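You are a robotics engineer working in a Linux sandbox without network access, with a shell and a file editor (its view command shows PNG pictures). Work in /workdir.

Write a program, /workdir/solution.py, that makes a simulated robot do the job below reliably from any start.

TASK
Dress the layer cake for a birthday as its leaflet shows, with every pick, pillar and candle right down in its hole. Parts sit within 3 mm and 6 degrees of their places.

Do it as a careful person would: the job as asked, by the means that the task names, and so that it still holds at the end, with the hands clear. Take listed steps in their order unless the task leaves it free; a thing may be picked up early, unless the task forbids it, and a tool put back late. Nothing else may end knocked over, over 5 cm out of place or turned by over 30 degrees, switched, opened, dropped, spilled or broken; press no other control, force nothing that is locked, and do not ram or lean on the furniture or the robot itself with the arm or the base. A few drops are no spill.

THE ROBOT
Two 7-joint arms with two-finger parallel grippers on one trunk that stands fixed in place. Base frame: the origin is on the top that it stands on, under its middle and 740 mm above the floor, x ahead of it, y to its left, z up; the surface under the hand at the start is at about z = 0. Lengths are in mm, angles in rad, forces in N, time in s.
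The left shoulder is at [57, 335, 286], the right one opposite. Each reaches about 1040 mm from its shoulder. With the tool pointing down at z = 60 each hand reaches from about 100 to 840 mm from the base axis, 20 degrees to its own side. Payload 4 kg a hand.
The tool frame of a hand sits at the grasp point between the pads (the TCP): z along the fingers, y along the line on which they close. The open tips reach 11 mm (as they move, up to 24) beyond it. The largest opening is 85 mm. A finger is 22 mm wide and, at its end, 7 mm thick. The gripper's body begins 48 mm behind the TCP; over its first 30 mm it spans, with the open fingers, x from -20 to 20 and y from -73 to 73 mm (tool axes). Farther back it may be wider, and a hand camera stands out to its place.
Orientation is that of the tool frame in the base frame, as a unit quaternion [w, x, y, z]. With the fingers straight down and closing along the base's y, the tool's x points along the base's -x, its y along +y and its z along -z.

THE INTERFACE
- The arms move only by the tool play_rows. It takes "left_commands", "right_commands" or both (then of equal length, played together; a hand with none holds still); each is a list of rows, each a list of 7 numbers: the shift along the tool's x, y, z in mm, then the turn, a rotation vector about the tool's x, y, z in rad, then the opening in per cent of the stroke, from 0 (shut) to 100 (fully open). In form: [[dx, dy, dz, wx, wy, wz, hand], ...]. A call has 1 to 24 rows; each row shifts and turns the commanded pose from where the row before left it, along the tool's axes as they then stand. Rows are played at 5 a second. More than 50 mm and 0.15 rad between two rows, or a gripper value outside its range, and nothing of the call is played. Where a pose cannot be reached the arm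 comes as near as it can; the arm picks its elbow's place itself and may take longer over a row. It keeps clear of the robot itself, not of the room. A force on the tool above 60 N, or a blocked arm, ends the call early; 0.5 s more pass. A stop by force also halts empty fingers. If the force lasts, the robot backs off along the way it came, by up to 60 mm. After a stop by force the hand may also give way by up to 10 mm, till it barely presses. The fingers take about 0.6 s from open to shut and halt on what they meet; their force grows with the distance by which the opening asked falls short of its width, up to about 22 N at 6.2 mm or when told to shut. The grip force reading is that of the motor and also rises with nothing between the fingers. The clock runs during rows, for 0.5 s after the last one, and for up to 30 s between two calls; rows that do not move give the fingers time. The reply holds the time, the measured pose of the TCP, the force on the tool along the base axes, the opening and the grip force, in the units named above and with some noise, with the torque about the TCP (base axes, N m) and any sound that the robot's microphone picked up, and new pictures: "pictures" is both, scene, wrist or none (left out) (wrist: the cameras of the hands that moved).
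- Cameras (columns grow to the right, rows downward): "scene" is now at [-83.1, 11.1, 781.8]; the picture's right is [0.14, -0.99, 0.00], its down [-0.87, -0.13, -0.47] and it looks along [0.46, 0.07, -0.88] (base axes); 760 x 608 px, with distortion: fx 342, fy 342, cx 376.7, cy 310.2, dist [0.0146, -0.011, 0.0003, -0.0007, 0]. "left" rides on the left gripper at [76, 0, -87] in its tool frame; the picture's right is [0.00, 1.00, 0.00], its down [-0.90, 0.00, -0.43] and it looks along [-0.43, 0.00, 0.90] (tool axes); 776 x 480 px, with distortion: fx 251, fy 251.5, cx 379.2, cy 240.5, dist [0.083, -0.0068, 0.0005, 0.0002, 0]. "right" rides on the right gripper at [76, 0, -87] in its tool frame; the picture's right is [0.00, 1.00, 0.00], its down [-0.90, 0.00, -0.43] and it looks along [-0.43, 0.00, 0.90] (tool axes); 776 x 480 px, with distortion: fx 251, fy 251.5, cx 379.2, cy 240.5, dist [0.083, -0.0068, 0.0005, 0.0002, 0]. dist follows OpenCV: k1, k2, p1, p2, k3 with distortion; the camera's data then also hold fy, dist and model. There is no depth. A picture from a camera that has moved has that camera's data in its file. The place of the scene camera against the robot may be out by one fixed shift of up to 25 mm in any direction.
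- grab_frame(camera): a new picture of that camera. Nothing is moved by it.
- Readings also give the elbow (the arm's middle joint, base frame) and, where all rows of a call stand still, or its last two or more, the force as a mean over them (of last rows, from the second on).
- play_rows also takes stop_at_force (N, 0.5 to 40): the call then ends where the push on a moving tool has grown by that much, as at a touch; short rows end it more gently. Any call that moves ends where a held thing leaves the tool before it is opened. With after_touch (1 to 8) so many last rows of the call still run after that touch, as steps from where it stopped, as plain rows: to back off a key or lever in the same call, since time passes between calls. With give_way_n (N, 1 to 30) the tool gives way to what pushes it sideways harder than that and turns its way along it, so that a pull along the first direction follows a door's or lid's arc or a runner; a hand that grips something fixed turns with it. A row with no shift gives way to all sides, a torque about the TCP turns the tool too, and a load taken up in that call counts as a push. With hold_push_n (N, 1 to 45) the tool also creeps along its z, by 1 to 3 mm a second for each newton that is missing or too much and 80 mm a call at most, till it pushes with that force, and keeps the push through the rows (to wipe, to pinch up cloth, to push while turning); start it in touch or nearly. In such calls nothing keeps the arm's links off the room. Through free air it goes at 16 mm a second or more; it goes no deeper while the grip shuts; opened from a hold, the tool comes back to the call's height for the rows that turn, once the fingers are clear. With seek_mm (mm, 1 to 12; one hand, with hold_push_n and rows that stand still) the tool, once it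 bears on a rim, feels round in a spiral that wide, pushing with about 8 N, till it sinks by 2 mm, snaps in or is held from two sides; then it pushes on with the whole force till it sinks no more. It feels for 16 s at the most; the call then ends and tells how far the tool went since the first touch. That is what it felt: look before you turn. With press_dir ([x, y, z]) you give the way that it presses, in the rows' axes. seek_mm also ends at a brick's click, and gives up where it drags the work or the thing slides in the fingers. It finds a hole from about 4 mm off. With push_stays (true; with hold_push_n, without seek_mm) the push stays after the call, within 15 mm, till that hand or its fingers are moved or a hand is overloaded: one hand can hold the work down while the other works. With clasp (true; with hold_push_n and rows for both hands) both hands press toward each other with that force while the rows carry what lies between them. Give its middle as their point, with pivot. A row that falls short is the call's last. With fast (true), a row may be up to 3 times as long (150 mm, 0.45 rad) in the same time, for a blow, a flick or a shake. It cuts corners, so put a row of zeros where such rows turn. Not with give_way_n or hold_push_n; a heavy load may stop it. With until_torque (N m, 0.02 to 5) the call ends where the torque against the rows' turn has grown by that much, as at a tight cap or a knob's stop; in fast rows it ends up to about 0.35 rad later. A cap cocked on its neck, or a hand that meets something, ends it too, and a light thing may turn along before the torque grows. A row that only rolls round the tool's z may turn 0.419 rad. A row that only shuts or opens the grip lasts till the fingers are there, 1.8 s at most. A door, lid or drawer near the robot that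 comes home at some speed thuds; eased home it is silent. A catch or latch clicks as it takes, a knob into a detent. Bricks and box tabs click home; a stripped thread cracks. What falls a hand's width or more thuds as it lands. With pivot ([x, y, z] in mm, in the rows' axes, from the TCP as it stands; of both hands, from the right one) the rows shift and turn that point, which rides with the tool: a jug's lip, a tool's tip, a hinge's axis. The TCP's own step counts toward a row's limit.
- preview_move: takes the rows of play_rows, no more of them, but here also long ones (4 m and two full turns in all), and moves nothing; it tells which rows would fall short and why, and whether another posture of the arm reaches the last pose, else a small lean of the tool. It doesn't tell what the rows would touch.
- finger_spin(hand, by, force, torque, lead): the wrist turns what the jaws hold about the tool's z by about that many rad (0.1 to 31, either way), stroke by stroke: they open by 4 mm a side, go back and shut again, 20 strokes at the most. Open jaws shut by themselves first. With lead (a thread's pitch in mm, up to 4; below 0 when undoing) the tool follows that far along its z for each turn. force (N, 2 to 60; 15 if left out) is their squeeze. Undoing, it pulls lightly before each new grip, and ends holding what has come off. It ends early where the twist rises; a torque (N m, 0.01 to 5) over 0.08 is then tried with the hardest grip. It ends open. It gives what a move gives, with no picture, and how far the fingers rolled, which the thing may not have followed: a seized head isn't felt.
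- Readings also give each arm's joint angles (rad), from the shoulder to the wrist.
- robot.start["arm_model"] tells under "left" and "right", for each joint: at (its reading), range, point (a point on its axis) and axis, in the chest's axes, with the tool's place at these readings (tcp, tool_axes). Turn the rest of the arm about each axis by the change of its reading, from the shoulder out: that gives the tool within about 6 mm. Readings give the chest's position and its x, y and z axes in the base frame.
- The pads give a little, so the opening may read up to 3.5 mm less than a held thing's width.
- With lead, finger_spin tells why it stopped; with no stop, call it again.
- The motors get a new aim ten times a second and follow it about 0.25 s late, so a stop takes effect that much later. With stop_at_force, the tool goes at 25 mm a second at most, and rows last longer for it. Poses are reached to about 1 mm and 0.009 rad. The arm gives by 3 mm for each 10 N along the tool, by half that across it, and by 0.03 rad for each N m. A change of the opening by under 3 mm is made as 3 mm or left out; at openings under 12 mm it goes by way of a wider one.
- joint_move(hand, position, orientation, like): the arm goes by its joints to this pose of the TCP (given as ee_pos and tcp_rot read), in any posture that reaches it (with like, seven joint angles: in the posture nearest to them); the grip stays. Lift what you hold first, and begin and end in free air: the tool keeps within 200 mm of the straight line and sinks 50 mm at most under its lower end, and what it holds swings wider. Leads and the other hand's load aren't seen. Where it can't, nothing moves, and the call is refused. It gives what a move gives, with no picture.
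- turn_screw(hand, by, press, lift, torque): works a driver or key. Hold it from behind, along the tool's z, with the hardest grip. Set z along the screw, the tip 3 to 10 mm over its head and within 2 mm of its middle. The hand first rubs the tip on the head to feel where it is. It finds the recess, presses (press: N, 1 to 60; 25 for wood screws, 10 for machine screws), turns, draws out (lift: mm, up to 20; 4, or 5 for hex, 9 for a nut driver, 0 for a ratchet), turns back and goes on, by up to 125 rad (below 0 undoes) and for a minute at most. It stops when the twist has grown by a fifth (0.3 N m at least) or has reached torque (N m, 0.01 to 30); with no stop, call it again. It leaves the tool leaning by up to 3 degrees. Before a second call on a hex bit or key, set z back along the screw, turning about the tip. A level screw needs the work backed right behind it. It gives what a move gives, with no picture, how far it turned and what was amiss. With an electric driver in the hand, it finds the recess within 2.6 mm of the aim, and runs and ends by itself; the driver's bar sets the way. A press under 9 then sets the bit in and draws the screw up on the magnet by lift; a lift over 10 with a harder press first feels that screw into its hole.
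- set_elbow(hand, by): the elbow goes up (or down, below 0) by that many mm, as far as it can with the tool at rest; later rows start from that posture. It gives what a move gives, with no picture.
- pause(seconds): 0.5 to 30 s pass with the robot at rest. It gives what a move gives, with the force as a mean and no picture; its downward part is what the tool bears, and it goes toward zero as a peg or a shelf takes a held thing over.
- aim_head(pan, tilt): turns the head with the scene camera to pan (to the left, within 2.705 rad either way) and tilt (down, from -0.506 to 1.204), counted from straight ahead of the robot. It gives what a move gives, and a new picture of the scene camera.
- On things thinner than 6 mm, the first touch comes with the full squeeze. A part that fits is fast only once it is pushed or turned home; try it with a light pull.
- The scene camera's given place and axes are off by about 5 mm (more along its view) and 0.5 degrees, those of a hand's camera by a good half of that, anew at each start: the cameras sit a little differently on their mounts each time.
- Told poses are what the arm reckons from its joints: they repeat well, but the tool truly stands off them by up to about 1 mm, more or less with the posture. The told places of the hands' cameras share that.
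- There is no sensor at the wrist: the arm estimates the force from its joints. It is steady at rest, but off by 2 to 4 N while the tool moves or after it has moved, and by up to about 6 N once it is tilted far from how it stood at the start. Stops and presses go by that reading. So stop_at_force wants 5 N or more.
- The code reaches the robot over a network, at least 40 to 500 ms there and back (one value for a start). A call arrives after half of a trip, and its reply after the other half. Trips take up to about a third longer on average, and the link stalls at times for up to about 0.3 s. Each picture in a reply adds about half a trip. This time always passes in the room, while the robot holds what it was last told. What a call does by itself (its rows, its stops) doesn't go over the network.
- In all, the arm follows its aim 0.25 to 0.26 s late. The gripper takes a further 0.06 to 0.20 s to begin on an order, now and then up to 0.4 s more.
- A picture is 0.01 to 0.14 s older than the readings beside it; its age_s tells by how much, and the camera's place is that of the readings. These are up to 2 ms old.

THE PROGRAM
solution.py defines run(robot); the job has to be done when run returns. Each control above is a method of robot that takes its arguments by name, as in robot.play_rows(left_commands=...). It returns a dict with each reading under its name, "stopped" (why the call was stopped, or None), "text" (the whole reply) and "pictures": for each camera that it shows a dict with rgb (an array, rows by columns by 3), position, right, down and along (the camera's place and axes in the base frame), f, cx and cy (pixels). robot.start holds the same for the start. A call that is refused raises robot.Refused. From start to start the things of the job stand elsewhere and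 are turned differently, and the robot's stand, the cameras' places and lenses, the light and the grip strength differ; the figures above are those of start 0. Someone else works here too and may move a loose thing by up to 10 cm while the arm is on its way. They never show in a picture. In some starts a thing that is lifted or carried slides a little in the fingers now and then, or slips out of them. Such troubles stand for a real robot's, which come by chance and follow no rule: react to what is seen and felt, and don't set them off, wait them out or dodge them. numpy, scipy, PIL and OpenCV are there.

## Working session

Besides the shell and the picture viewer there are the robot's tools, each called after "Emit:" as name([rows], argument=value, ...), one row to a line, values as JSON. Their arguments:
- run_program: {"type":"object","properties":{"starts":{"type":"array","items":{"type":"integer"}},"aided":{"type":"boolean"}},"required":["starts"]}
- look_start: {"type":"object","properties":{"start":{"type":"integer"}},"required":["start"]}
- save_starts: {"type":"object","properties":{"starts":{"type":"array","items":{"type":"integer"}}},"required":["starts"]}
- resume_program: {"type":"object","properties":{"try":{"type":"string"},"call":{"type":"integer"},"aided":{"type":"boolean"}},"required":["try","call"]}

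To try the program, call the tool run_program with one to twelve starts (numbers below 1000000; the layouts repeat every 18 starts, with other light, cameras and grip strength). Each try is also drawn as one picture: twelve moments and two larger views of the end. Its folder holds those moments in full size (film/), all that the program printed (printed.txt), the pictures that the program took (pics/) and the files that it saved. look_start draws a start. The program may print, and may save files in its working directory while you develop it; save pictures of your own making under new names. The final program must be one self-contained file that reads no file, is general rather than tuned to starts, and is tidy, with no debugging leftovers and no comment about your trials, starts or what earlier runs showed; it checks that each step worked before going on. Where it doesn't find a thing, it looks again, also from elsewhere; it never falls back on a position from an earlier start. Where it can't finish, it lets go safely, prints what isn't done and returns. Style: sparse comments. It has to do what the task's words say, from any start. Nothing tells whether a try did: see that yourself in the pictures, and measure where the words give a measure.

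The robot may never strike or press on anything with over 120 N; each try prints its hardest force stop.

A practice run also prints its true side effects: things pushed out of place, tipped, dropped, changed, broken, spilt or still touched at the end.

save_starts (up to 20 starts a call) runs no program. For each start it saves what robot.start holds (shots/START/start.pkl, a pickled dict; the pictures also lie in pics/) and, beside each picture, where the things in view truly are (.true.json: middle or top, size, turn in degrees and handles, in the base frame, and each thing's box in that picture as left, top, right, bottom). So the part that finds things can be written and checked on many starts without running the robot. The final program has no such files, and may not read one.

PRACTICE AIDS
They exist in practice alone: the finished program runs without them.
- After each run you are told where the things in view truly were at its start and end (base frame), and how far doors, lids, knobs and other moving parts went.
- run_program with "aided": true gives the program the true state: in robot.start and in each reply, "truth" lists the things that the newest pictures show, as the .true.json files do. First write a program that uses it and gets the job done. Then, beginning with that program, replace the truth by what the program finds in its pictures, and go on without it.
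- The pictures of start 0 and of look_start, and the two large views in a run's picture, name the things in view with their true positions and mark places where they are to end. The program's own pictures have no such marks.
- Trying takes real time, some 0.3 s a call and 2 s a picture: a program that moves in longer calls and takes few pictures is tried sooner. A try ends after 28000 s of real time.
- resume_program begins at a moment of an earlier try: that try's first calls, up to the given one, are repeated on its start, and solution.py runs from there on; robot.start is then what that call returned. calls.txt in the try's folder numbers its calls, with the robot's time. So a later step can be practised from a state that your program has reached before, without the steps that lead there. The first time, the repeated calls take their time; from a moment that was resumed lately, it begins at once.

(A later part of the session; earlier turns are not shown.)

```bash
cd /workdir; cat src/e_arm.py src/f_plan.py
```

```text
# ---------------------------------------------------------------- moving an arm

TRAVEL_HEIGHT = 110.0
TOUCH_FORCE = 3.0


class Arm:
    def __init__(self, robot, name, things):
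        self.robot, self.name, self.things = robot, name, things
        self.side = 1 if name == "left" else -1
        self.other = None
        self.opening = 20.0
        self.held = self.grip = None
        self.random = np.random.default_rng(1)
        self.read(robot.start)
        self.aim = self.pose

    def read(self, reply):
        self.pose = shift(reply[self.name + "_ee_pos"])
        self.pose[:3, :3] = Rotation.from_quat(np.roll(reply[self.name + "_tcp_rot"], -1)).as_matrix()
        self.q = np.array(reply[self.name + "_joint angles"], float)
        self.width = reply[self.name + "_gripper_width"]
        self.force = np.array(reply[self.name + "_ft_force"], float)
        if self.held:
            self.held.pose = self.pose @ self.grip

    def call(self, control, **arguments):
        try:
            reply = getattr(self.robot, control)(**arguments)
        except self.robot.Refused as refusal:
            raise NoWay(f"{control} was refused: {refusal}") from refusal
        self.read(reply)
        self.other.read(reply)
        return reply

    def hold(self, thing):
        self.held, self.grip = thing, inv(self.pose) @ thing.pose
        self.grip[1, 3] -= apply(self.grip, thing.kind.centre[None])[0, 1]

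    def rows(self, poses):
        """The rows through the poses. They count from the last aim, unless the arm is far off that."""
        error = untwist(inv(self.aim) @ self.pose)
        if norm(error[:3]) > 3 or norm(error[3:]) > 0.02:
            self.aim = self.pose
        steps = untwist(inv(np.concatenate([self.aim[None], poses[:-1]])) @ poses)
        self.aim = poses[-1]
        return np.c_[steps, np.full(len(steps), 100 * self.opening / STROKE)].tolist()

    def play(self, poses, **options):
        """Plays a row to each pose; returns why that was stopped, if it was."""
        rows = self.rows(poses)
        for first in range(0, len(rows), 24):
            stopped = self.call("play_rows", **{self.name + "_commands": rows[first:first + 24]}, **options)["stopped"]
            if stopped:
                self.aim = self.pose
                return stopped
        return None

    def follow(self, poses, **options):
        stopped = self.play(poses, **options)
        if stopped or norm(self.pose[:3, 3] - poses[-1, :3, 3]) > 8:
            raise Trouble(f"the {self.name} arm did not get there: {stopped}")

    def move(self, goal, step=40.0, **options):
        self.follow(line(self.pose, goal, step), **options)

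    def above(self, pose, least=0):
        """The nearest pose straight above that is in free air."""
        poses = shift(np.arange(least, 260, 10)[:, None] * Z) @ pose
        hand = self.hand(poses)
        gaps = np.minimum(room(hand, self.obstacles()), height(hand) - TRAVEL_HEIGHT + 20)
        return poses[np.argmax(gaps.clip(max=22) - 0.03 * np.arange(len(poses)))]

    def rise(self):
        goal = self.above(self.pose)
        if goal[2, 3] > self.pose[2, 3] + 1:
            self.move(goal, 20)

    def feel(self, goal, heights):
        """Steps down through some heights over the goal; returns that at which the hand is borne."""
        unloaded = []
        for level in heights:
            stopped = self.play((shift(level * Z) @ goal)[None])
            if stopped or len(unloaded) > 1 and self.force[2] > np.median(unloaded) + TOUCH_FORCE:
                note("   felt", level, np.round(unloaded, 1), self.force, untwist(inv(self.aim) @ self.pose)[:3], stopped)  #dev
                return level
            unloaded.append(self.force[2])
        note("   free", np.round(unloaded, 1), self.force, untwist(inv(self.aim) @ self.pose)[:3])  #dev
        return None

    def stay(self):
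        return [0.0] * 6 + [100 * self.opening / STROKE]

    def set_opening(self, width):
        self.opening = float(np.clip(width, 0, STROKE))
        self.call("play_rows", **{self.name + "_commands": [self.stay()] * 2})

    def hand(self, poses):
        """Balls for the hand and for what it holds."""
        balls = hand_balls(round(self.width if self.held else self.opening))
        if self.held:
            balls = np.vstack([balls, place_balls(self.grip, self.held.kind.balls)])
        return place_balls(poses, balls)

    def bulk(self, q):
        return np.concatenate([self.hand(links(q, self.side)[-1]), limb_balls(q, self.side)], -2)

    def obstacles(self, *but):
        return [t for t in self.things if t not in (self.held, self.other.held) + but]

    def limb_room(self, q):
        """The clearance of the links, also that of the hand from its own upper arm."""
        limbs, hand = limb_balls(q, self.side), self.hand(links(q, self.side)[-1])[..., PAD_BALLS::3, None, :]
        own = norm(hand[..., :3] - limbs[..., None, 8:, :3]) - hand[..., 3] - limbs[..., None, 8:, 3]
        return np.minimum.reduce([room(limbs[..., :11, :], self.obstacles()), height(limbs) - 100, own.min((-1, -2))])

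    def free_room(self, q, shared=True):
        """The clearance of the whole arm on its travels; shared counts the other arm in."""
        hand = self.hand(links(q, self.side)[-1])
        gap = np.minimum.reduce([self.limb_room(q), room(hand, self.obstacles()), height(hand) - TRAVEL_HEIGHT + 20])
        return np.minimum(gap, ball_gap(self.bulk(q), self.other.bulk(self.other.q)) - 10) if shared else gap

    def can_follow(self, q, poses, shared=False):
        """Whether the joints and links allow the straight ways through the poses."""
        if len(poses) < 2:
            return np.ones(q.shape[:-1], bool)
        path = track(q, self.side, polyline(poses))
        gap = self.limb_room(path)
        if shared:
            gap = np.minimum(gap, ball_gap(self.bulk(path)[..., ::2, :], limb_balls(self.other.q, -self.side)) - 10)
        return (slack(path).min(0) > 0.17) & (gap.min(0) > 5)

    def awkwardness(self, poses):
        q = postures(poses, self.side)
        return (strain(q, self.side) + 0.35 * np.abs(q - self.q).max(-1)).min(-1)

    def posture_for(self, poses, shared=False):
        """The best posture at the first of the poses from which the others can be followed."""
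        q = postures(poses[0], self.side)
        q = pull(q[slack(q) > 0.17], self.side, poses[0])
        if len(q):
            q = q[self.free_room(q, shared) > 8]
        if len(q):
            q = q[self.can_follow(q, poses, shared)]
        return q[np.argmin(strain(q, self.side) + 0.3 * norm(q - self.q))] if len(q) else None

    def fill(self, way):
        """For each leg of a route, the postures along it, a row apart."""
        legs = []
        for start, end in zip(way, way[1:]):
            tools = links(np.linspace(start, end, 30), self.side)[-1]
            steps = untwist(inv(tools[:-1]) @ tools[1:])
            length = np.cumsum(np.r_[0, np.maximum(norm(steps[:, :3]) / 44, norm(steps[:, 3:]) / 0.13) + 1e-6])
            marks = np.linspace(0, length[-1], int(length[-1]) + 2)[1:]
            legs.append(start + np.interp(marks, length, np.linspace(0, 1, 30))[:, None] * (end - start))
        return legs

    def route(self, poses, shared):
        """The legs of a way through free air along which the joints can run evenly."""
        goal = self.posture_for(poses, shared)
        if goal is not None:
            ends = np.array([self.q, goal])
            margin = min(20, self.free_room(ends, shared).min() - 3)
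            tools = links(ends, self.side)[-1]
            vias = [ends[:0]]
            for away in (70 * Z, 150 * Z, 230 * Z, -100 * tools[:, :3, 2], 70 * Z - 100 * tools[:, :3, 2]):
                clear = track(ends, self.side, shift(np.linspace(0, 1, 4)[1:, None, None] * away) @ tools)[-1]
                vias += [clear[:1], clear[1:], clear]
            random = ends.mean(0) + self.random.normal(size=(300, 7)) * np.linspace(0.15, 0.8, 300)[:, None]
            for via in itertools.chain(vias, random[slack(random) > 0.17, None][:150]):
                if not len(via) or slack(via).min() > 0.17 and self.free_room(via, shared).min() > margin:
                    legs = self.fill([self.q, *via, goal])
                    path = np.vstack(legs)
                    if all(self.free_room(part, shared).min() > margin for part in (path[::-5], path)):
                        return legs
        raise NoWay(f"the {self.name} arm finds no way")

    def rows_serve(self, start, path, poses):
        """Whether rows, in which the elbow goes its own way, do as well as the postures of a path."""
        if not len(path):
            return True
        real = track(start, self.side, links(path, self.side)[-1])
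        return (slack(real).min() > min(0.17, slack(start) - 0.02)
                and self.free_room(real).min() > min(12, self.free_room(np.array([start, path[-1]])).min() - 6)
                and strain(real[-1], self.side) < strain(path[-1], self.side) + 0.6
                and self.can_follow(real[-1], poses, True))

    def travel(self, poses, shared=False):
        """Goes through free air to the first of the poses, ready to follow the others.

        The other arm makes way, unless shared says that it has to stay."""
        if not shared:
            path = np.vstack([self.q, *self.route(poses, False)])
            ahead = track(path[-1], self.side, polyline(poses)) if len(poses) > 1 else path[:0]
            self.other.make_way(self.bulk(np.vstack([path, ahead]))[:, PAD_BALLS:].reshape(-1, 4))
        legs = self.route(poses, True)
        path = np.vstack(legs)
        tools = np.concatenate([links(path[:-1], self.side)[-1], poses[:1]])
        if not self.rows_serve(self.q, path, poses):
            apart = np.flatnonzero(ball_gap(self.hand(tools), self.other.hand(self.other.pose)) > 55)
            if not len(apart) or not self.rows_serve(path[apart[-1]], path[apart[-1] + 1:], poses):
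                raise NoWay(f"the {self.name} arm has no room to swing")
            if apart[0]:
                self.follow(tools[:apart[0] + 1])
            for i in np.cumsum([len(leg) for leg in legs]) - 1:
                if apart[0] < i < apart[-1]:
                    self.swing(path[i])
            self.swing(path[apart[-1]])
            tools = tools[min(apart[-1] + 1, len(tools) - 1):]
        self.follow(tools)

    def try_travel(self, poses, shared=False):
        try:
            self.travel(poses, shared)
        except NoWay:
            return False
        return True

    def swing(self, q):
        tool = links(q, self.side)[-1]
        quaternion = np.roll(Rotation.from_matrix(tool[:3, :3]).as_quat(), 1)
        stopped = self.call("joint_move", hand=self.name, position=tool[:3, 3].tolist(),
                            orientation=quaternion.tolist(), like=q.tolist())["stopped"]
        self.aim = tool
        if stopped:
            raise Trouble(f"the {self.name} arm was stopped: {stopped}")

    def make_way(self, swept):
        """Gets as far out of some balls as it can."""
        swept = swept[np.unique(np.round(swept / 25), axis=0, return_index=True)[1]]
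        now = ball_gap(self.bulk(self.q), swept)
        if now > 45:
            return
        bearing, far, z, roll = combos(rad(np.arange(-20, 150, 20)) * self.side, (340, 440), (230, 340, 450), rad([0, 90, -90]))
        places = (shoulder(self.side) + heading(bearing) * far[:, None]) * [1, 1, 0] + Z * z[:, None]
        poses = frame(places, -Z, self.pose[:3, 0] + 1e-3 * X) @ turn("z", roll)
        q = postures(poses, self.side)
        cost = strain(q, self.side) + np.abs(q - self.q).max(-1)
        gaps = ball_gap(self.bulk(q[np.arange(len(q)), cost.argmin(1)])[:, ::2], swept)
        cost = cost.min(1) + np.maximum(90 - gaps, 0) / 15 + 50 * (gaps < now + 10)
        any(self.try_travel(poses[i:i + 1], True) for i in np.argsort(cost)[:40] if cost[i] < 50)


# ---------------------------------------------------------------- choosing grips

# How far above its lower end the finger tips hold a part from the top, and its width there.
TOP_GRIP = {BEE: (33, 16), HOLDER: (21.5, 15), PILLAR: (70, 22), CANDLE: (31, 8),
            HIVE: (5, 32), HEXAGON: (14, 50), PLATE: (40, 12)}
# The stretches of the axis by which a lying part can be taken, and its width there.
STEMS = {BEE: [(4, 26, 4)], HOLDER: [(4, 18, 4), (21, 30, 15)], PILLAR: [(7, 35, 12), (42, 79, 16)],
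         CANDLE: [(1, 48, 8)], HIVE: [(2, 22, 32)]}
# How far each part goes into what bears it.
DEPTH = {BEE: 26, PILLAR: 35, PLATE: 9.5, HEXAGON: 4.5, HIVE: 25, HOLDER: 18, CANDLE: 12}
# How much wider than a part the fingers open.
PLAY = 9
CAMERA_IN_HAND = frame(np.array([76.4, 0, -86.7]), (-0.4305, 0, 0.9025), Y)


def top_grips(kind, tilts=(0,)):
    """Poses of the tool in the part's frame, and how poor each hold is."""
    level, width = TOP_GRIP[kind]
    count = kind.symmetry if kind in (BEE, HEXAGON) else 24
    roll, tilt = combos(np.arange(count) * 2 * np.pi / count, rad(tilts))
    inset = 4 + 8 * np.abs(np.sin(tilt))
    return (turn("z", roll) @ shift(Z * (level + inset + 3 * np.abs(tilt))[:, None]) @ turn("y", np.pi + tilt)
            @ shift(Z * (inset - finger_reach(width))[:, None])), 5 * np.abs(tilt)


def side_grips(thing, low, high, width):
    """Poses of the tool across a stretch of a part's stem, and how poor each hold is."""
    roll, pitch, level, depth = combos(rad(np.arange(-180, 180, 7.5)), rad(np.arange(-60, 91, 15)),
                                       np.linspace(low - 6, high, 15), [2.5, 3.5, 4.5, 5.5, 6.5, 8, 10, 13])
    poses = (frame(thing.pose[:3, 3], thing.pose[:3, 2], Z + 1e-3 * X) @ turn("z", roll) @ shift(level[:, None] * Z)
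             @ turn("y", pitch - np.pi / 2) @ shift((depth - finger_reach(width))[:, None] * Z))
    along = np.arange(low + 0.5, high) - level[:, None]
    across, behind = along * np.cos(pitch)[:, None], depth[:, None] - along * np.sin(pitch)[:, None]
    contact = ((np.abs(across) < 10) & (behind > 2) & (behind < 35)).sum(1)
    keep = (contact >= 6) & (poses[:, 2, 2] < -0.45)
    poses, contact, depth = poses[keep], contact[keep], depth[keep]
    lowest = height(place_balls(poses, hand_balls(width + PLAY)[:PAD_BALLS]))
    cost = 8 / contact + 2 / depth + 2 * (1 + poses[:, 2, 2]) + np.abs(poses[:, 2, 1]) + np.maximum(2 - lowest, 0) / 2
    keep = np.flatnonzero(lowest > 0.6)
    keep = keep[::len(keep) // 2500 + 1]
    poses, cost = poses[keep], cost[keep]
    wider = [Thing(Kind("", [solid]), thing.pose) for solid in thing.kind.solids if solid.half[0] > width / 2 + 1]
    free = np.minimum(*(room(place_balls(poses, hand_balls(width + extra)), wider, 5.0) for extra in (0, PLAY)))
    poses, cost = poses[free > 1.2], (cost + 1.5 / free.clip(1))[free > 1.2]
    return np.concatenate([poses, poses @ turn("z", np.pi)]), np.tile(cost, 2)


def receiving_grips(kind, grip, width):
    """The top grips that one hand can take while the other holds the part with a grip of some width."""
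    grips, giver = top_grips(kind)[0], place_balls(inv(grip), hand_balls(round(width)))
    for back, extra in ((0, 0), (0, 2 * PLAY), (15, 2 * PLAY)):
        grips = grips[ball_gap(place_balls(grips @ shift(-back * Z), hand_balls(TOP_GRIP[kind][1] + extra)), giver) > 1.5]
    return grips


def lane(poses, width, things):
    """The clearance of the hand on its way down to each of the poses, and in closing there."""
    opened = place_balls(poses, hand_balls(width + PLAY))
    gaps = [room(place_balls(poses, hand_balls(width)[:PAD_BALLS]), things, 15.0), height(opened) + 1]
    return np.min(gaps + [room(opened + [0, 0, up, 0], things, 15.0) for up in (0, 25, 70)], 0)


def rank(arms, thing, poses, costs, width):
    """The arms and grips that have room at a part, about the best first."""
    down = poses[:, 2, 2] < -0.45
    poses, costs = poses[down], costs[down]
    unseen = ramp(apply(inv(poses), thing.centre[None])[:, 0, 0], 0, -10)
    costs = costs + 0.6 * unseen + 0.3 * arms[0].random.random(len(poses))
    costs = costs + 0.5 * np.array([arm.awkwardness(poses) for arm in arms])
    order = np.argsort(costs.min(0))[:(costs.min(0) < 25).sum()]
    waiting = []
    for first in range(0, len(order), 150):
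        batch = order[first:first + 150]
        for i, gap in zip(batch, lane(poses[batch], width, arms[0].obstacles(thing))):
            waiting += [(cost + 6 / gap, i, arm.name) for cost, arm in zip(costs[:, i], arms) if gap > 1 and cost < 25]
        waiting.sort()
        bound = costs[:, batch[-1]].min() + 0.8 if first + 150 < len(order) else np.inf
        while waiting and waiting[0][0] < bound:
            _, i, name = waiting.pop(0)
            yield next(arm for arm in arms if arm.name == name), poses[i]


def pick_plans(arms, thing, seat):
    """Arms, grips and widths for a part, and whether it can then be placed, handed over or only moved."""
    def from_top(tilts):
        poses, costs = top_grips(kind, tilts)
        for arm, pose in rank(arms, thing, thing.pose @ poses, costs, TOP_GRIP[kind][1]):
            fits = len(placings(arm, inv(pose) @ thing.pose, thing, seat))
            yield arm, pose, TOP_GRIP[kind][1], "place" if fits else "move"

    def from_side(low, high, width):
        for arm, pose in itertools.islice(rank(arms, thing, *side_grips(thing, low, high, width), width), 200):
            fits = len(receiving_grips(kind, inv(pose) @ thing.pose, width))
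            yield arm, pose, width, "hand over" if fits else "move"

    kind, makeshifts = thing.kind, []
    for plan in itertools.chain(from_top([0, -15, 15, -30, 30]), *[from_side(*stem) for stem in STEMS.get(kind, ())],
                                from_top([-45, 45, -60, 60])):
        if plan[-1] == "move":
            makeshifts.append(plan)
        else:
            yield plan
    yield from makeshifts


def placings(arm, grip, thing, seat):
    """The poses, best first, in which an arm that has this grip can hold a part on its seat."""
    count = thing.kind.symmetry or 24
    poses = seat @ turn("z", np.arange(count) * 2 * np.pi / count) @ inv(grip)
    things = arm.obstacles(thing)
    gaps = lane(poses, TOP_GRIP[thing.kind][1], things)
    mouth = seat[:3, 3] + DEPTH[thing.kind] * Z
    eyes = (poses @ CAMERA_IN_HAND)[:, None, :3, 3]
    hidden = distance(mouth + unit(eyes - mouth) * np.arange(15, 100, 8.0)[:, None], things).min(1) < 6
    costs = arm.awkwardness(poses) + 8 / gaps.clip(0.1) + 2 * hidden
    return poses[np.argsort(costs)[:(costs < 30).sum()]]


def meetings(giver, taker, grips, cake):
    """Poses of both hands at which the taker can get the part from the giver, best first."""
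    count = 8000
    parts = twist(np.c_[giver.random.uniform((200, -220, 170), (480, 220, 330), (count, 3)),
                        Rotation.random(count, giver.random).as_rotvec()])
    gives, takes = parts @ inv(giver.grip), parts @ grips[giver.random.integers(len(grips), size=count)]
    keep = ((gives[:, 2, 2] < 0.1) & (takes[:, 2, 2] < 0.1) & ((takes[:, 1, 2] - gives[:, 1, 2]) * giver.side > 0.8)
            & (distance(parts[:, :3, 3], giver.obstacles(), far=80.0) > 70))
    parts, gives, takes = parts[keep], gives[keep], takes[keep]
    cost = (giver.awkwardness(gives) + taker.awkwardness(takes) + parts[:, 2, 3] / 200
            + ramp(norm(parts[:, :2, 3] - cake.pose[:2, 3]), 160, 110))
    return [(gives[i], takes[i]) for i in np.argsort(cost)[:60]]
```

```bash
cd /workdir; cat src/g_survey.py
```

```text
# ---------------------------------------------------------------- knowing the table

COUNTS = {PLATE: 1, BIG_RACK: 1, SMALL_RACK: 1, HEXAGON: 3, HIVE: 1, BEE: 6, PILLAR: 3, HOLDER: 3, CANDLE: 3}
RACK_SEATS = {PILLAR: (BIG_RACK, grid((-52, 52), (-55, 0, 55), 7)),
              CANDLE: (SMALL_RACK, grid((-24, 24), (-50, 0, 50), 6))}
SURFACES = {CAKE: CAKE_TOP, PLATE: PLATE_TOP, BIG_RACK: 42, SMALL_RACK: 28}
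SURE = 0.65
# A sign of a thing: its colour at some place and, once that is judged, the merit of its best pose.
Lead = collections.namedtuple("Lead", "kind place strength merit pose level")


class Survey:
    def __init__(self, robot):
        self.robot = robot
        self.things = [Thing(TRUNK, np.eye(4)), Thing(HEAD, np.eye(4))]
        self.arms = [Arm(robot, name, self.things) for name in ("left", "right")]
        self.arms[0].other, self.arms[1].other = self.arms[::-1]
        self.cameras = {name: Camera(name) for name in ("scene", "left", "right")}
        self.views = [View(camera, robot.start["pictures"][name], self.arms) for name, camera in self.cameras.items()]
        self.cake = self.leaflet = self.table = self.last_seen = None
        self.refuted = []

    def all(self, kind):
        return [thing for thing in self.things if thing.kind is kind]

    def around(self, *but):
        """The things that may hide others."""
        return [thing for thing in self.things if thing.kind is not HEAD and thing not in but]

    def add(self, kind, pose):
        self.things.append(Thing(kind, pose))
        return self.things[-1]

    def snap(self, *arms):
        reply = arms[0].call("play_rows", pictures="wrist", **{arm.name + "_commands": [arm.stay()] for arm in arms})
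        views = [View(self.cameras[arm.name], reply["pictures"][arm.name], self.arms) for arm in arms]
        record(self, views, reply)  #dev
        return views

    def overview(self):
        reply = self.robot.grab_frame(camera="scene")
        view = View(self.cameras["scene"], reply["pictures"]["scene"], self.arms)
        record(self, [view], reply)  #dev
        return view

    def clear_sight(self):
        """Gets the hands out of the scene camera's sight of the cake."""
        for arm in self.arms:
            arm.make_way(balls_along(self.cake.centre, (-80, 0, 780), 110, 12))

    def aim_camera(self, points, far, slant, arms=None, apart=(), but=(), roll=None):
        """Brings a free hand's camera to aim at the first point and show as many as may be of the others.

        It looks from about slant degrees off the vertical, and from elsewhere than the views in apart."""
        busy = [arm.bulk(arm.q) for arm in self.arms if arm.held]
        target = points[0]
        lean, bearing, reach = combos(rad(np.arange(4, 75, 13)), rad(np.arange(0, 360, 30)), far * np.array([1, 1.2, 1.45]))
        back = heading(bearing) * np.sin(lean)[:, None] + Z * np.cos(lean)[:, None]
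        eyes = target + back * reach[:, None]
        probes = points[:, None] + unit(eyes[:, None] - points)[:, :, None] * np.geomspace(4, 200, 18)[:, None]
        seen = (distance(probes, self.around(*but), far=3.0) > 1).all(-1)
        for balls in busy:
            seen &= ball_gap(np.insert(probes, 3, 0, -1), balls) > 0
        cost = 1.5 * np.abs(lean - rad(slant)) + 3 * (reach / far - 1) + 3 * ~seen[:, 0]
        for view in apart:
            cost += 4 * np.maximum((1.0 if busy else 0.6) - norm(back - unit(view.eye - target)), 0)
        rolls = rad(np.arange(0, 360, 30))
        cameras = frame(eyes[:, None], -back[:, None], heading(rolls)) @ turn("x", -0.36)
        x, y, z = np.moveaxis(apply(inv(cameras), points), -1, 0)
        cost = cost[:, None] + 5 - 5 * ((np.abs(x) < 1.1 * z) & (np.abs(y + 0.35 * z) < 0.45 * z) & seen[:, None]).mean(-1)
        if roll is not None:
            cost = cost + 2 * np.abs(wrap(rolls - roll))
        order = np.argsort(cost.ravel())[:1500]
        poses, cost = (cameras @ inv(CAMERA_IN_HAND)).reshape(-1, 4, 4)[order], cost.ravel()[order]
        options = []
        for arm in arms or [arm for arm in self.arms if not arm.held]:
            hand = arm.hand(poses)[:, ::3]
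            free = (height(hand) > TRAVEL_HEIGHT - 10) & (room(hand, arm.obstacles()) > 20)
            for balls in busy:
                free[free] = ball_gap(hand[free], np.vstack([balls[::2] + [0, 0, up, 0] for up in (-50, 0, 50, 100)])) > 30
            totals = cost[free] + 0.6 * arm.awkwardness(poses[free])
            options += [(total, arm, pose) for total, pose in zip(totals, poses[free]) if total < 25]
        for _, arm, pose in sorted(options, key=lambda option: option[0])[:50]:
            if arm.try_travel(pose[None], bool(busy)):
                return arm
        raise NoWay("there is no place to look from")

    def look(self, points, far=200, slant=20, **options):
        return self.snap(self.aim_camera(points, far, slant, **options))[0]

    def find_cake(self, view):
        """The cake's pose as one view from above tells it, the height included."""
        things = [thing for thing in self.around() if thing.kind in (TRUNK, LEAFLET)]
        poses = upright(*combos(np.arange(100, 650, 10.0), np.arange(-450, 450, 10.0), 0, 0))
        pose = poses[Evidence([view], things).vote(CAKE.dots[:2], poses).argmax()]
        doubt = np.array([20, 20, 20, 0.002, 0.002, 0.3])
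        pose = fit(CAKE_SHAPE, pose, [view], things, doubt, spans=(12, 8, 6, 4, 3))[0]
        fits = [fit(CAKE, pose @ turn("z", yaw), [view], things, doubt / 4) for yaw in rad(np.arange(0, 120, 5.0))]
        return max(fits, key=lambda found: found[1] + len(rings_in(view, found[0], [])) / 9 * (found[1] > 0.45))[0]

    def find_leaflet(self, views):
        things = self.around(self.leaflet)
        yaw, ahead, aside = combos(rad(np.arange(-84, 85, 4.0)), np.arange(120, 420, 10.0), np.arange(-300, 301, 12.0))
        poses = shift(self.cake.pose[:3, 3]) @ turn("z", yaw) @ shift(stack(ahead, aside, 0))
        pose = poses[Evidence(views, things).vote(LEAFLET.dots, poses, 3).argmax()]
        return fit(LEAFLET, pose, views, things, standing(20), exact=0, spans=(16, 12, 8, 6, 4, 3))[0]

    def find_table(self, views):
        """The work place: the table's grey top from its near, right corner to the wall and the next place."""
        fixed = [self.things[0], self.leaflet]
        reach = Floor(0, lambda cells: (distance(cells + 12 * Z, fixed) > -6) & (norm(cells) < 850))
        grey = Evidence(views, self.around()).share("table", 0, reach) > 0.6
        patches, _ = ndimage.label(ndimage.binary_opening(grey, iterations=4))
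        wide = (patches > 0) & (np.bincount(patches.ravel())[patches] > 4000)
        corner = np.percentile(reach.points[wide[reach.inside]], 0.5, axis=0)
        note("  table", corner, corner - self.cake.pose[:3, 3])  #dev
        self.add(NEXT_PLACE, shift(corner))
        return Floor(0, lambda cells: reach.inside & ((cells > corner + 12) & (cells < corner + WORK_PLACE))[..., :2].all(-1))

    def calibrate_hand(self, arm):
        views = []
        for far, slant, roll in ((220, 5, 0), (160, 30, 45), (170, 30, 90), (160, 17, 135), (170, 30, 180)):
            top = apply(self.cake.pose, np.vstack([CAKE_TOP * Z, BEE_HOLES]))
            views.append(self.look(top, far, slant, arms=[arm], apart=views, roll=rad(90 + roll * arm.side)))
            if len(views) == 1:
                steps = np.arange(-30, 31, 2.0)
                poses = self.cake.pose @ upright(*combos(steps, steps, 0, rad([0, 60])))
                self.cake.pose = poses[Evidence(views, []).vote(CAKE.dots, poses).argmax()]
        doubt = np.r_[loose(4, 0.007), 20, 20, 0.3, 0.002, 0.002, 0.2]
        cake = calibrate(self.cameras[arm.name], views, self.cake.pose, [], doubt)
        self.cake.pose = upright(cake[0, 3], cake[1, 3], 0, yaw_of(cake))
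        self.cameras[arm.name].doubt = 1.0
        self.views += views

    def get_bearings(self):
        """Finds the cake, the leaflet and the table, and calibrates all cameras on the cake's holes."""
        def shift_camera(by):
            scene.camera.mount = shift(by @ scene.told[:3, :3]) @ scene.camera.mount

        if self.cake:
            self.clear_sight()
        scene = self.overview()
        self.things[2:], self.views = [], [scene]
        first = self.find_cake(scene)
        shift_camera(-first[2, 3] * Z)
        first[2, 3] = 0
        self.cake = self.add(CAKE, first)
        self.leaflet = self.add(LEAFLET, self.find_leaflet([scene]) @ shift(-15 * X))
        for arm in self.arms:
            self.calibrate_hand(arm)
        shift_camera(self.cake.pose[:3, 3] - first[:3, 3])
        calibrate(scene.camera, [scene], self.cake.pose, [], np.r_[loose(25, 0.006), loose(0.01, 1e-4)])
        scene.camera.doubt = 4.0
        self.clear_sight()
        self.views.append(self.overview())
        if self.track_cake(self.views[-1]):
            raise Trouble("the cake was moved while it was measured")
        self.leaflet.pose = self.find_leaflet(self.views)
        self.table = self.find_table(self.views)

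    def track_cake(self, view):
        """Follows the cake, with all that is on it, if a view shows that it was moved; tells whether so."""
        def judge(pose):
            self.cake.move_to(pose)
            pose, match, count = fit(CAKE, pose, [view], self.around(self.cake), standing(5))
            return pose, match * count / (count + 30)

        old = self.cake.pose
        best = stayed = judge(old)
        if stayed[1] < 0.42:
            steps = np.arange(-120, 121, 5.0)
            poses = shift(grid(steps, steps, 0)) @ old
            pose = poses[Evidence([view], self.things[:1]).vote(CAKE.dots[:2], poses).argmax()]
            pose = fit(CAKE_SHAPE, pose, [view], self.things[:1], standing(10), spans=(8, 6, 4, 3))[0]
            best = max((judge(pose @ turn("z", yaw)) for yaw in rad(np.arange(-60, 60, 5.0))), key=lambda pair: pair[1])
        pose = best[0] if best[1] > stayed[1] + 0.08 else stayed[0]
        change = untwist(inv(old) @ pose)
        moved = best[1] > 0.3 and (norm(change[:3]) > 3 or abs(change[5]) > 0.04)
        note("  cake %.2f %.2f" % (stayed[1], best[1]), change[:3], np.degrees(change[5]).round(1), "MOVED" * int(moved))  #dev
        self.cake.move_to(pose if moved else old)
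        return moved

    def best_views(self, point, views, most=3):
        things = [thing for thing in self.around() if norm(thing.centre - point) > 12]
        near = point + np.vstack([np.eye(3), -np.eye(3)]) * 6
        sharp = np.array([view.shows(near, things).mean() * view.scale(point) for view in views])
        return [views[i] for i in np.argsort(-sharp)[:most] if sharp[i] > 0]

    def missing(self):
        return [kind for kind, count in COUNTS.items() if len(self.all(kind)) < count]

    def seated(self, kind):
        """The parts that may stand in their rack."""
        rack_kind, seats = RACK_SEATS[kind]
        for seat in [seat for stand in self.all(rack_kind) for seat in apply(stand.pose, seats)]:
            things = [thing for thing in self.around() if norm(thing.pose[:3, 3] - seat) > 10]
            views = self.best_views(seat + kind.centre, self.views)
            if views and len(things) == len(self.around()):
                pose, match, count = fit(kind, shift(seat), views, things, standing(3, 0.01))
                vote = np.mean([agreement(kind, pose, view, things)[0] for view in views])
                yield Lead(kind, seat + kind.centre + 20 * Z, vote, (match + vote) / 2 * count / (count + 15), pose, None)

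    def resting(self, kind, support, fresh):
        """The things that may rest on a support, or else on the table; those in the fresh views are judged."""
        floor, things = self.table, self.rivals(kind)
        if support:
            floor = Floor(support.pose[2, 3] + SURFACES[support.kind], lambda cells: distance(cells - Z, [support]) < 0)
        evidence = Evidence(self.views, [thing for thing in things if thing.centre[2] > floor.level or not support])
        colour, radius, spot, _, rests = SPOTTING[kind]
        level = floor.level + (spot if rests[0][0] == 0 else min(radius, 9))
        found = []
        for place, strength in evidence.spots(colour, radius, level, floor)[:2 * COUNTS[kind] + 5]:
            sharp = evidence.sharpness(place + ring(0, radius / 2, 6)).mean(1)
            merit, pose = 0, None
            if sharp[-fresh:].max() > min(0.75, 9 / radius) and distance(place, found) > 1:
                merit, pose = identify(kind, place, floor.level, evidence, things)
                if merit > 0 and norm(floor.points[:, :2] - Thing(kind, pose).centre[:2]).min() > 4:
                    merit = 0
                found += [Thing(kind, pose)] * int(merit > 0.55)
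            yield Lead(kind, place, strength * (0.3 if sharp.max() > 1 else 1), merit, pose, floor.level)

    def rivals(self, kind):
        """The things whose room a new one can't have; a holder gives way, as it may be a pillar's end."""
        return [thing for thing in self.around() if kind is not PILLAR or thing.kind is not HOLDER]

    def clashes(self, thing):
        others = [other for other in self.rivals(thing.kind) if other is not thing]
        inside = distance(apply(thing.pose, thing.kind.balls[:, :3]), [t for t in others if t.kind not in SURFACES]) < -1
        return distance(thing.centre, others) < 2 or inside.mean() > 0.25

    def find(self, anywhere, fresh):
        """Adds the unknown things that the last, fresh views show; returns the leads that want a closer look."""
        open_leads = []
        for tier in ((PLATE, BIG_RACK), (SMALL_RACK, HEXAGON, HIVE), (BEE,), (PILLAR,), (HOLDER, CANDLE)):
            leads = []
            for kind in [kind for kind in tier if kind in self.missing()]:
                supports = [thing for thing in self.things if anywhere and kind in STEMS and thing.kind in SURFACES]
                leads += [lead for support in [None] + supports for lead in self.resting(kind, support, fresh)]
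                leads += self.seated(kind) if kind in RACK_SEATS else []
            for lead in sorted(leads, key=lambda lead: -lead.merit):
                thing = Thing(lead.kind, lead.pose)
                doubts = sum(lead.kind is kind and norm(lead.place - place) < 25 for kind, place in self.refuted)
                if lead.merit > 0.2: note("  cand", lead.kind.name, round(lead.merit, 2), thing.centre.round(), lead.pose[2, 2].round(2))  #dev
                if lead.merit > 0.36 + 0.15 * doubts and lead.kind in self.missing() and not self.clashes(thing):
                    thing.level, thing.merit = lead.level, lead.merit
                    thing.views = self.best_views(thing.centre, self.views)
                    self.things.append(thing)
            open_leads += leads
            self.things[:] = [t for t in self.things if t.kind is not HOLDER or t.placed or not self.clashes(t)]
        return [lead for lead in open_leads
                if lead.kind in self.missing() and lead.strength > 0 and distance(lead.place, self.around()) > 0]

    def explore(self, leads, tried):
        """Looks at the most promising place: one with a lead, or one that no view shows well."""
        points = self.table.points[::7] + 8 * Z
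        points = points[distance(points, self.around()) > 5]
        weight = 1e-4 + np.exp(-(Evidence(self.views, self.around()).sharpness(points).max(0) / 0.45) ** 2)
        if self.last_seen is not None:
            weight *= 0.05 + 2 / (1 + (norm(points[:, :2] - self.last_seen[:2]) / 130) ** 3)
        points = np.vstack([points] + [lead.place for lead in leads])
        weight = np.append(weight, [600 * (lead.strength + lead.merit) ** 2 for lead in leads])
        known = np.array([thing.centre for thing in self.things if thing.kind in COUNTS or thing is self.cake])
        weight /= (1 + (norm(points[:, None] - known).min(1) / 220) ** 4) * (1 + (norm(points) / 620) ** 8)
        for place in tried:
            weight *= 0.15 + 0.85 * ramp(norm(points - place), 20, 80)
        points = points[self.arms[0].random.choice(len(points), 300, p=weight / weight.sum())]
        apart = norm(points[:, None] - points)
        best = ((apart < 130).sum(1) + (apart < 10).sum(1)).argmax()
        tried.append(points[best])
        earlier = [view for view in self.views[-6:] if view.scale(points[best]) > 0.9]
        note("  explore", points[best].round(), [kind.name for kind in self.missing()])  #dev
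        return self.look(np.vstack([points[best], points[apart[best] < 200][:40]]), 200, 10, apart=earlier)

    def search(self, kinds, looks, anywhere):
        """Looks round till all things of some kinds are known; tells whether they are."""
        tried, fresh = [], len(self.views)
        while True:
            leads = self.find(anywhere, fresh)
            if not set(kinds) & set(self.missing()) or len(tried) >= looks:
                return not set(kinds) & set(self.missing())
            with contextlib.suppress(NoWay):
                view = self.explore(leads, tried)
                scene = self.overview()
                self.review(view, scene)
                self.views += [scene, view] if len(tried) % 4 == 0 or not self.views else [view]
            fresh = 1

    def lose(self, thing):
        """Forgets a thing, and the pictures that may show it where it no longer is."""
        note("  lost", thing.kind.name, thing.centre)  #dev
        self.things.remove(thing)
        self.refuted.append((thing.kind, thing.centre))
        self.last_seen, self.views = thing.centre, []

    def review(self, view, scene):
        """Forgets the loose things that a view shows to be gone."""
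        if self.track_cake(scene):
            self.views = []
        for thing in self.things[:]:
            if thing.kind in COUNTS and not thing.placed and view.scale(thing.centre) > 0.7:
                vote, shown = agreement(thing.kind, thing.pose, view, self.around(thing))
                if shown > 0.7 and vote < -0.8 + 0.6 * (thing.kind is HOLDER):
                    self.lose(thing)
                elif shown > 0.5 and thing.merit < SURE and not self.reconsider(thing, view):
                    self.things.remove(thing)

    def reconsider(self, thing, view):
        """Tries all the ways in which a part may lie, with one more view; tells whether it is there."""
        if thing.level is None or thing.kind not in STEMS:
            return True
        things = self.around(thing)
        views = [view] + thing.views[:3] * int(agreement(thing.kind, thing.pose, view, things)[0] > -0.3)
        spot = apply(thing.pose, SPOTTING[thing.kind][2] * Z[None])[0]
        merit, pose = identify(thing.kind, spot, thing.level, Evidence(views, things), things, [thing.pose])
        note("  anew", thing.kind.name, thing.centre.round(), "%.2f -> %.2f" % (thing.merit, merit), change(thing.pose, pose, thing.kind) if merit else "")  #dev
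        if merit > 0.28:
            thing.pose, thing.merit, thing.views = pose, merit, self.best_views(spot, views)
        return merit > 0.28

    def refit(self, thing, views, doubt=4.0):
        """Fits a thing to fresh views; tells whether they bear it out."""
        kind, things = thing.kind, self.around(thing)
        pose, match, count = fit(kind, thing.pose, views, things, usual_doubt(kind, thing.pose, doubt))
        vote, shown = max((agreement(kind, pose, view, things) for view in views), key=lambda pair: pair[1])
        note("  refit", kind.name, "match %.2f n %d vote %.2f shown %.2f" % (match, count, vote, shown), change(thing.pose, pose, kind))  #dev
        if count < 20:
            return vote > -0.3
        thing.merit = (match + vote) / 2
        if match < 0.3 or thing.merit < 0.2:
            return False
        unmoved = norm(Thing(kind, pose).centre - thing.centre) < 5
        thing.views = views + thing.views[:2] if unmoved and not thing.placed else views
        thing.move_to(fit(kind, pose, thing.views, things, usual_doubt(kind, pose, doubt), spans=(2, 1.2, 0.8))[0])
        return True

    def fit_grip(self, arm, views, doubt):
        """Finds how a part sits in the hand, also after it has slid there."""
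        kind, things = arm.held.kind, self.around(arm.held)
        pads = shift((finger_reach(arm.width) - 6) * Z)
        across, along, tilt = combos((0, -5, 5), (0, 6), (0, -0.25, 0.25))
        fits = []
        for slide in pads @ shift(stack(across, 0, along)) @ turn("y", tilt) @ inv(pads):
            fits.append(fit(kind, slide @ arm.grip, views, things, doubt, arm, len(views)))
            if fits[0][1] > 0.7:
                break
        grip, match, count = max(fits, key=lambda found: found[1] + 0.05 * (found is fits[0]))
        note("  grip", kind.name, "match %.2f (%.2f) n %d" % (match, fits[0][1], count), change(arm.grip, grip, kind))  #dev
        if match > 0.3:
            arm.grip, arm.held.pose = grip, arm.pose @ grip
```

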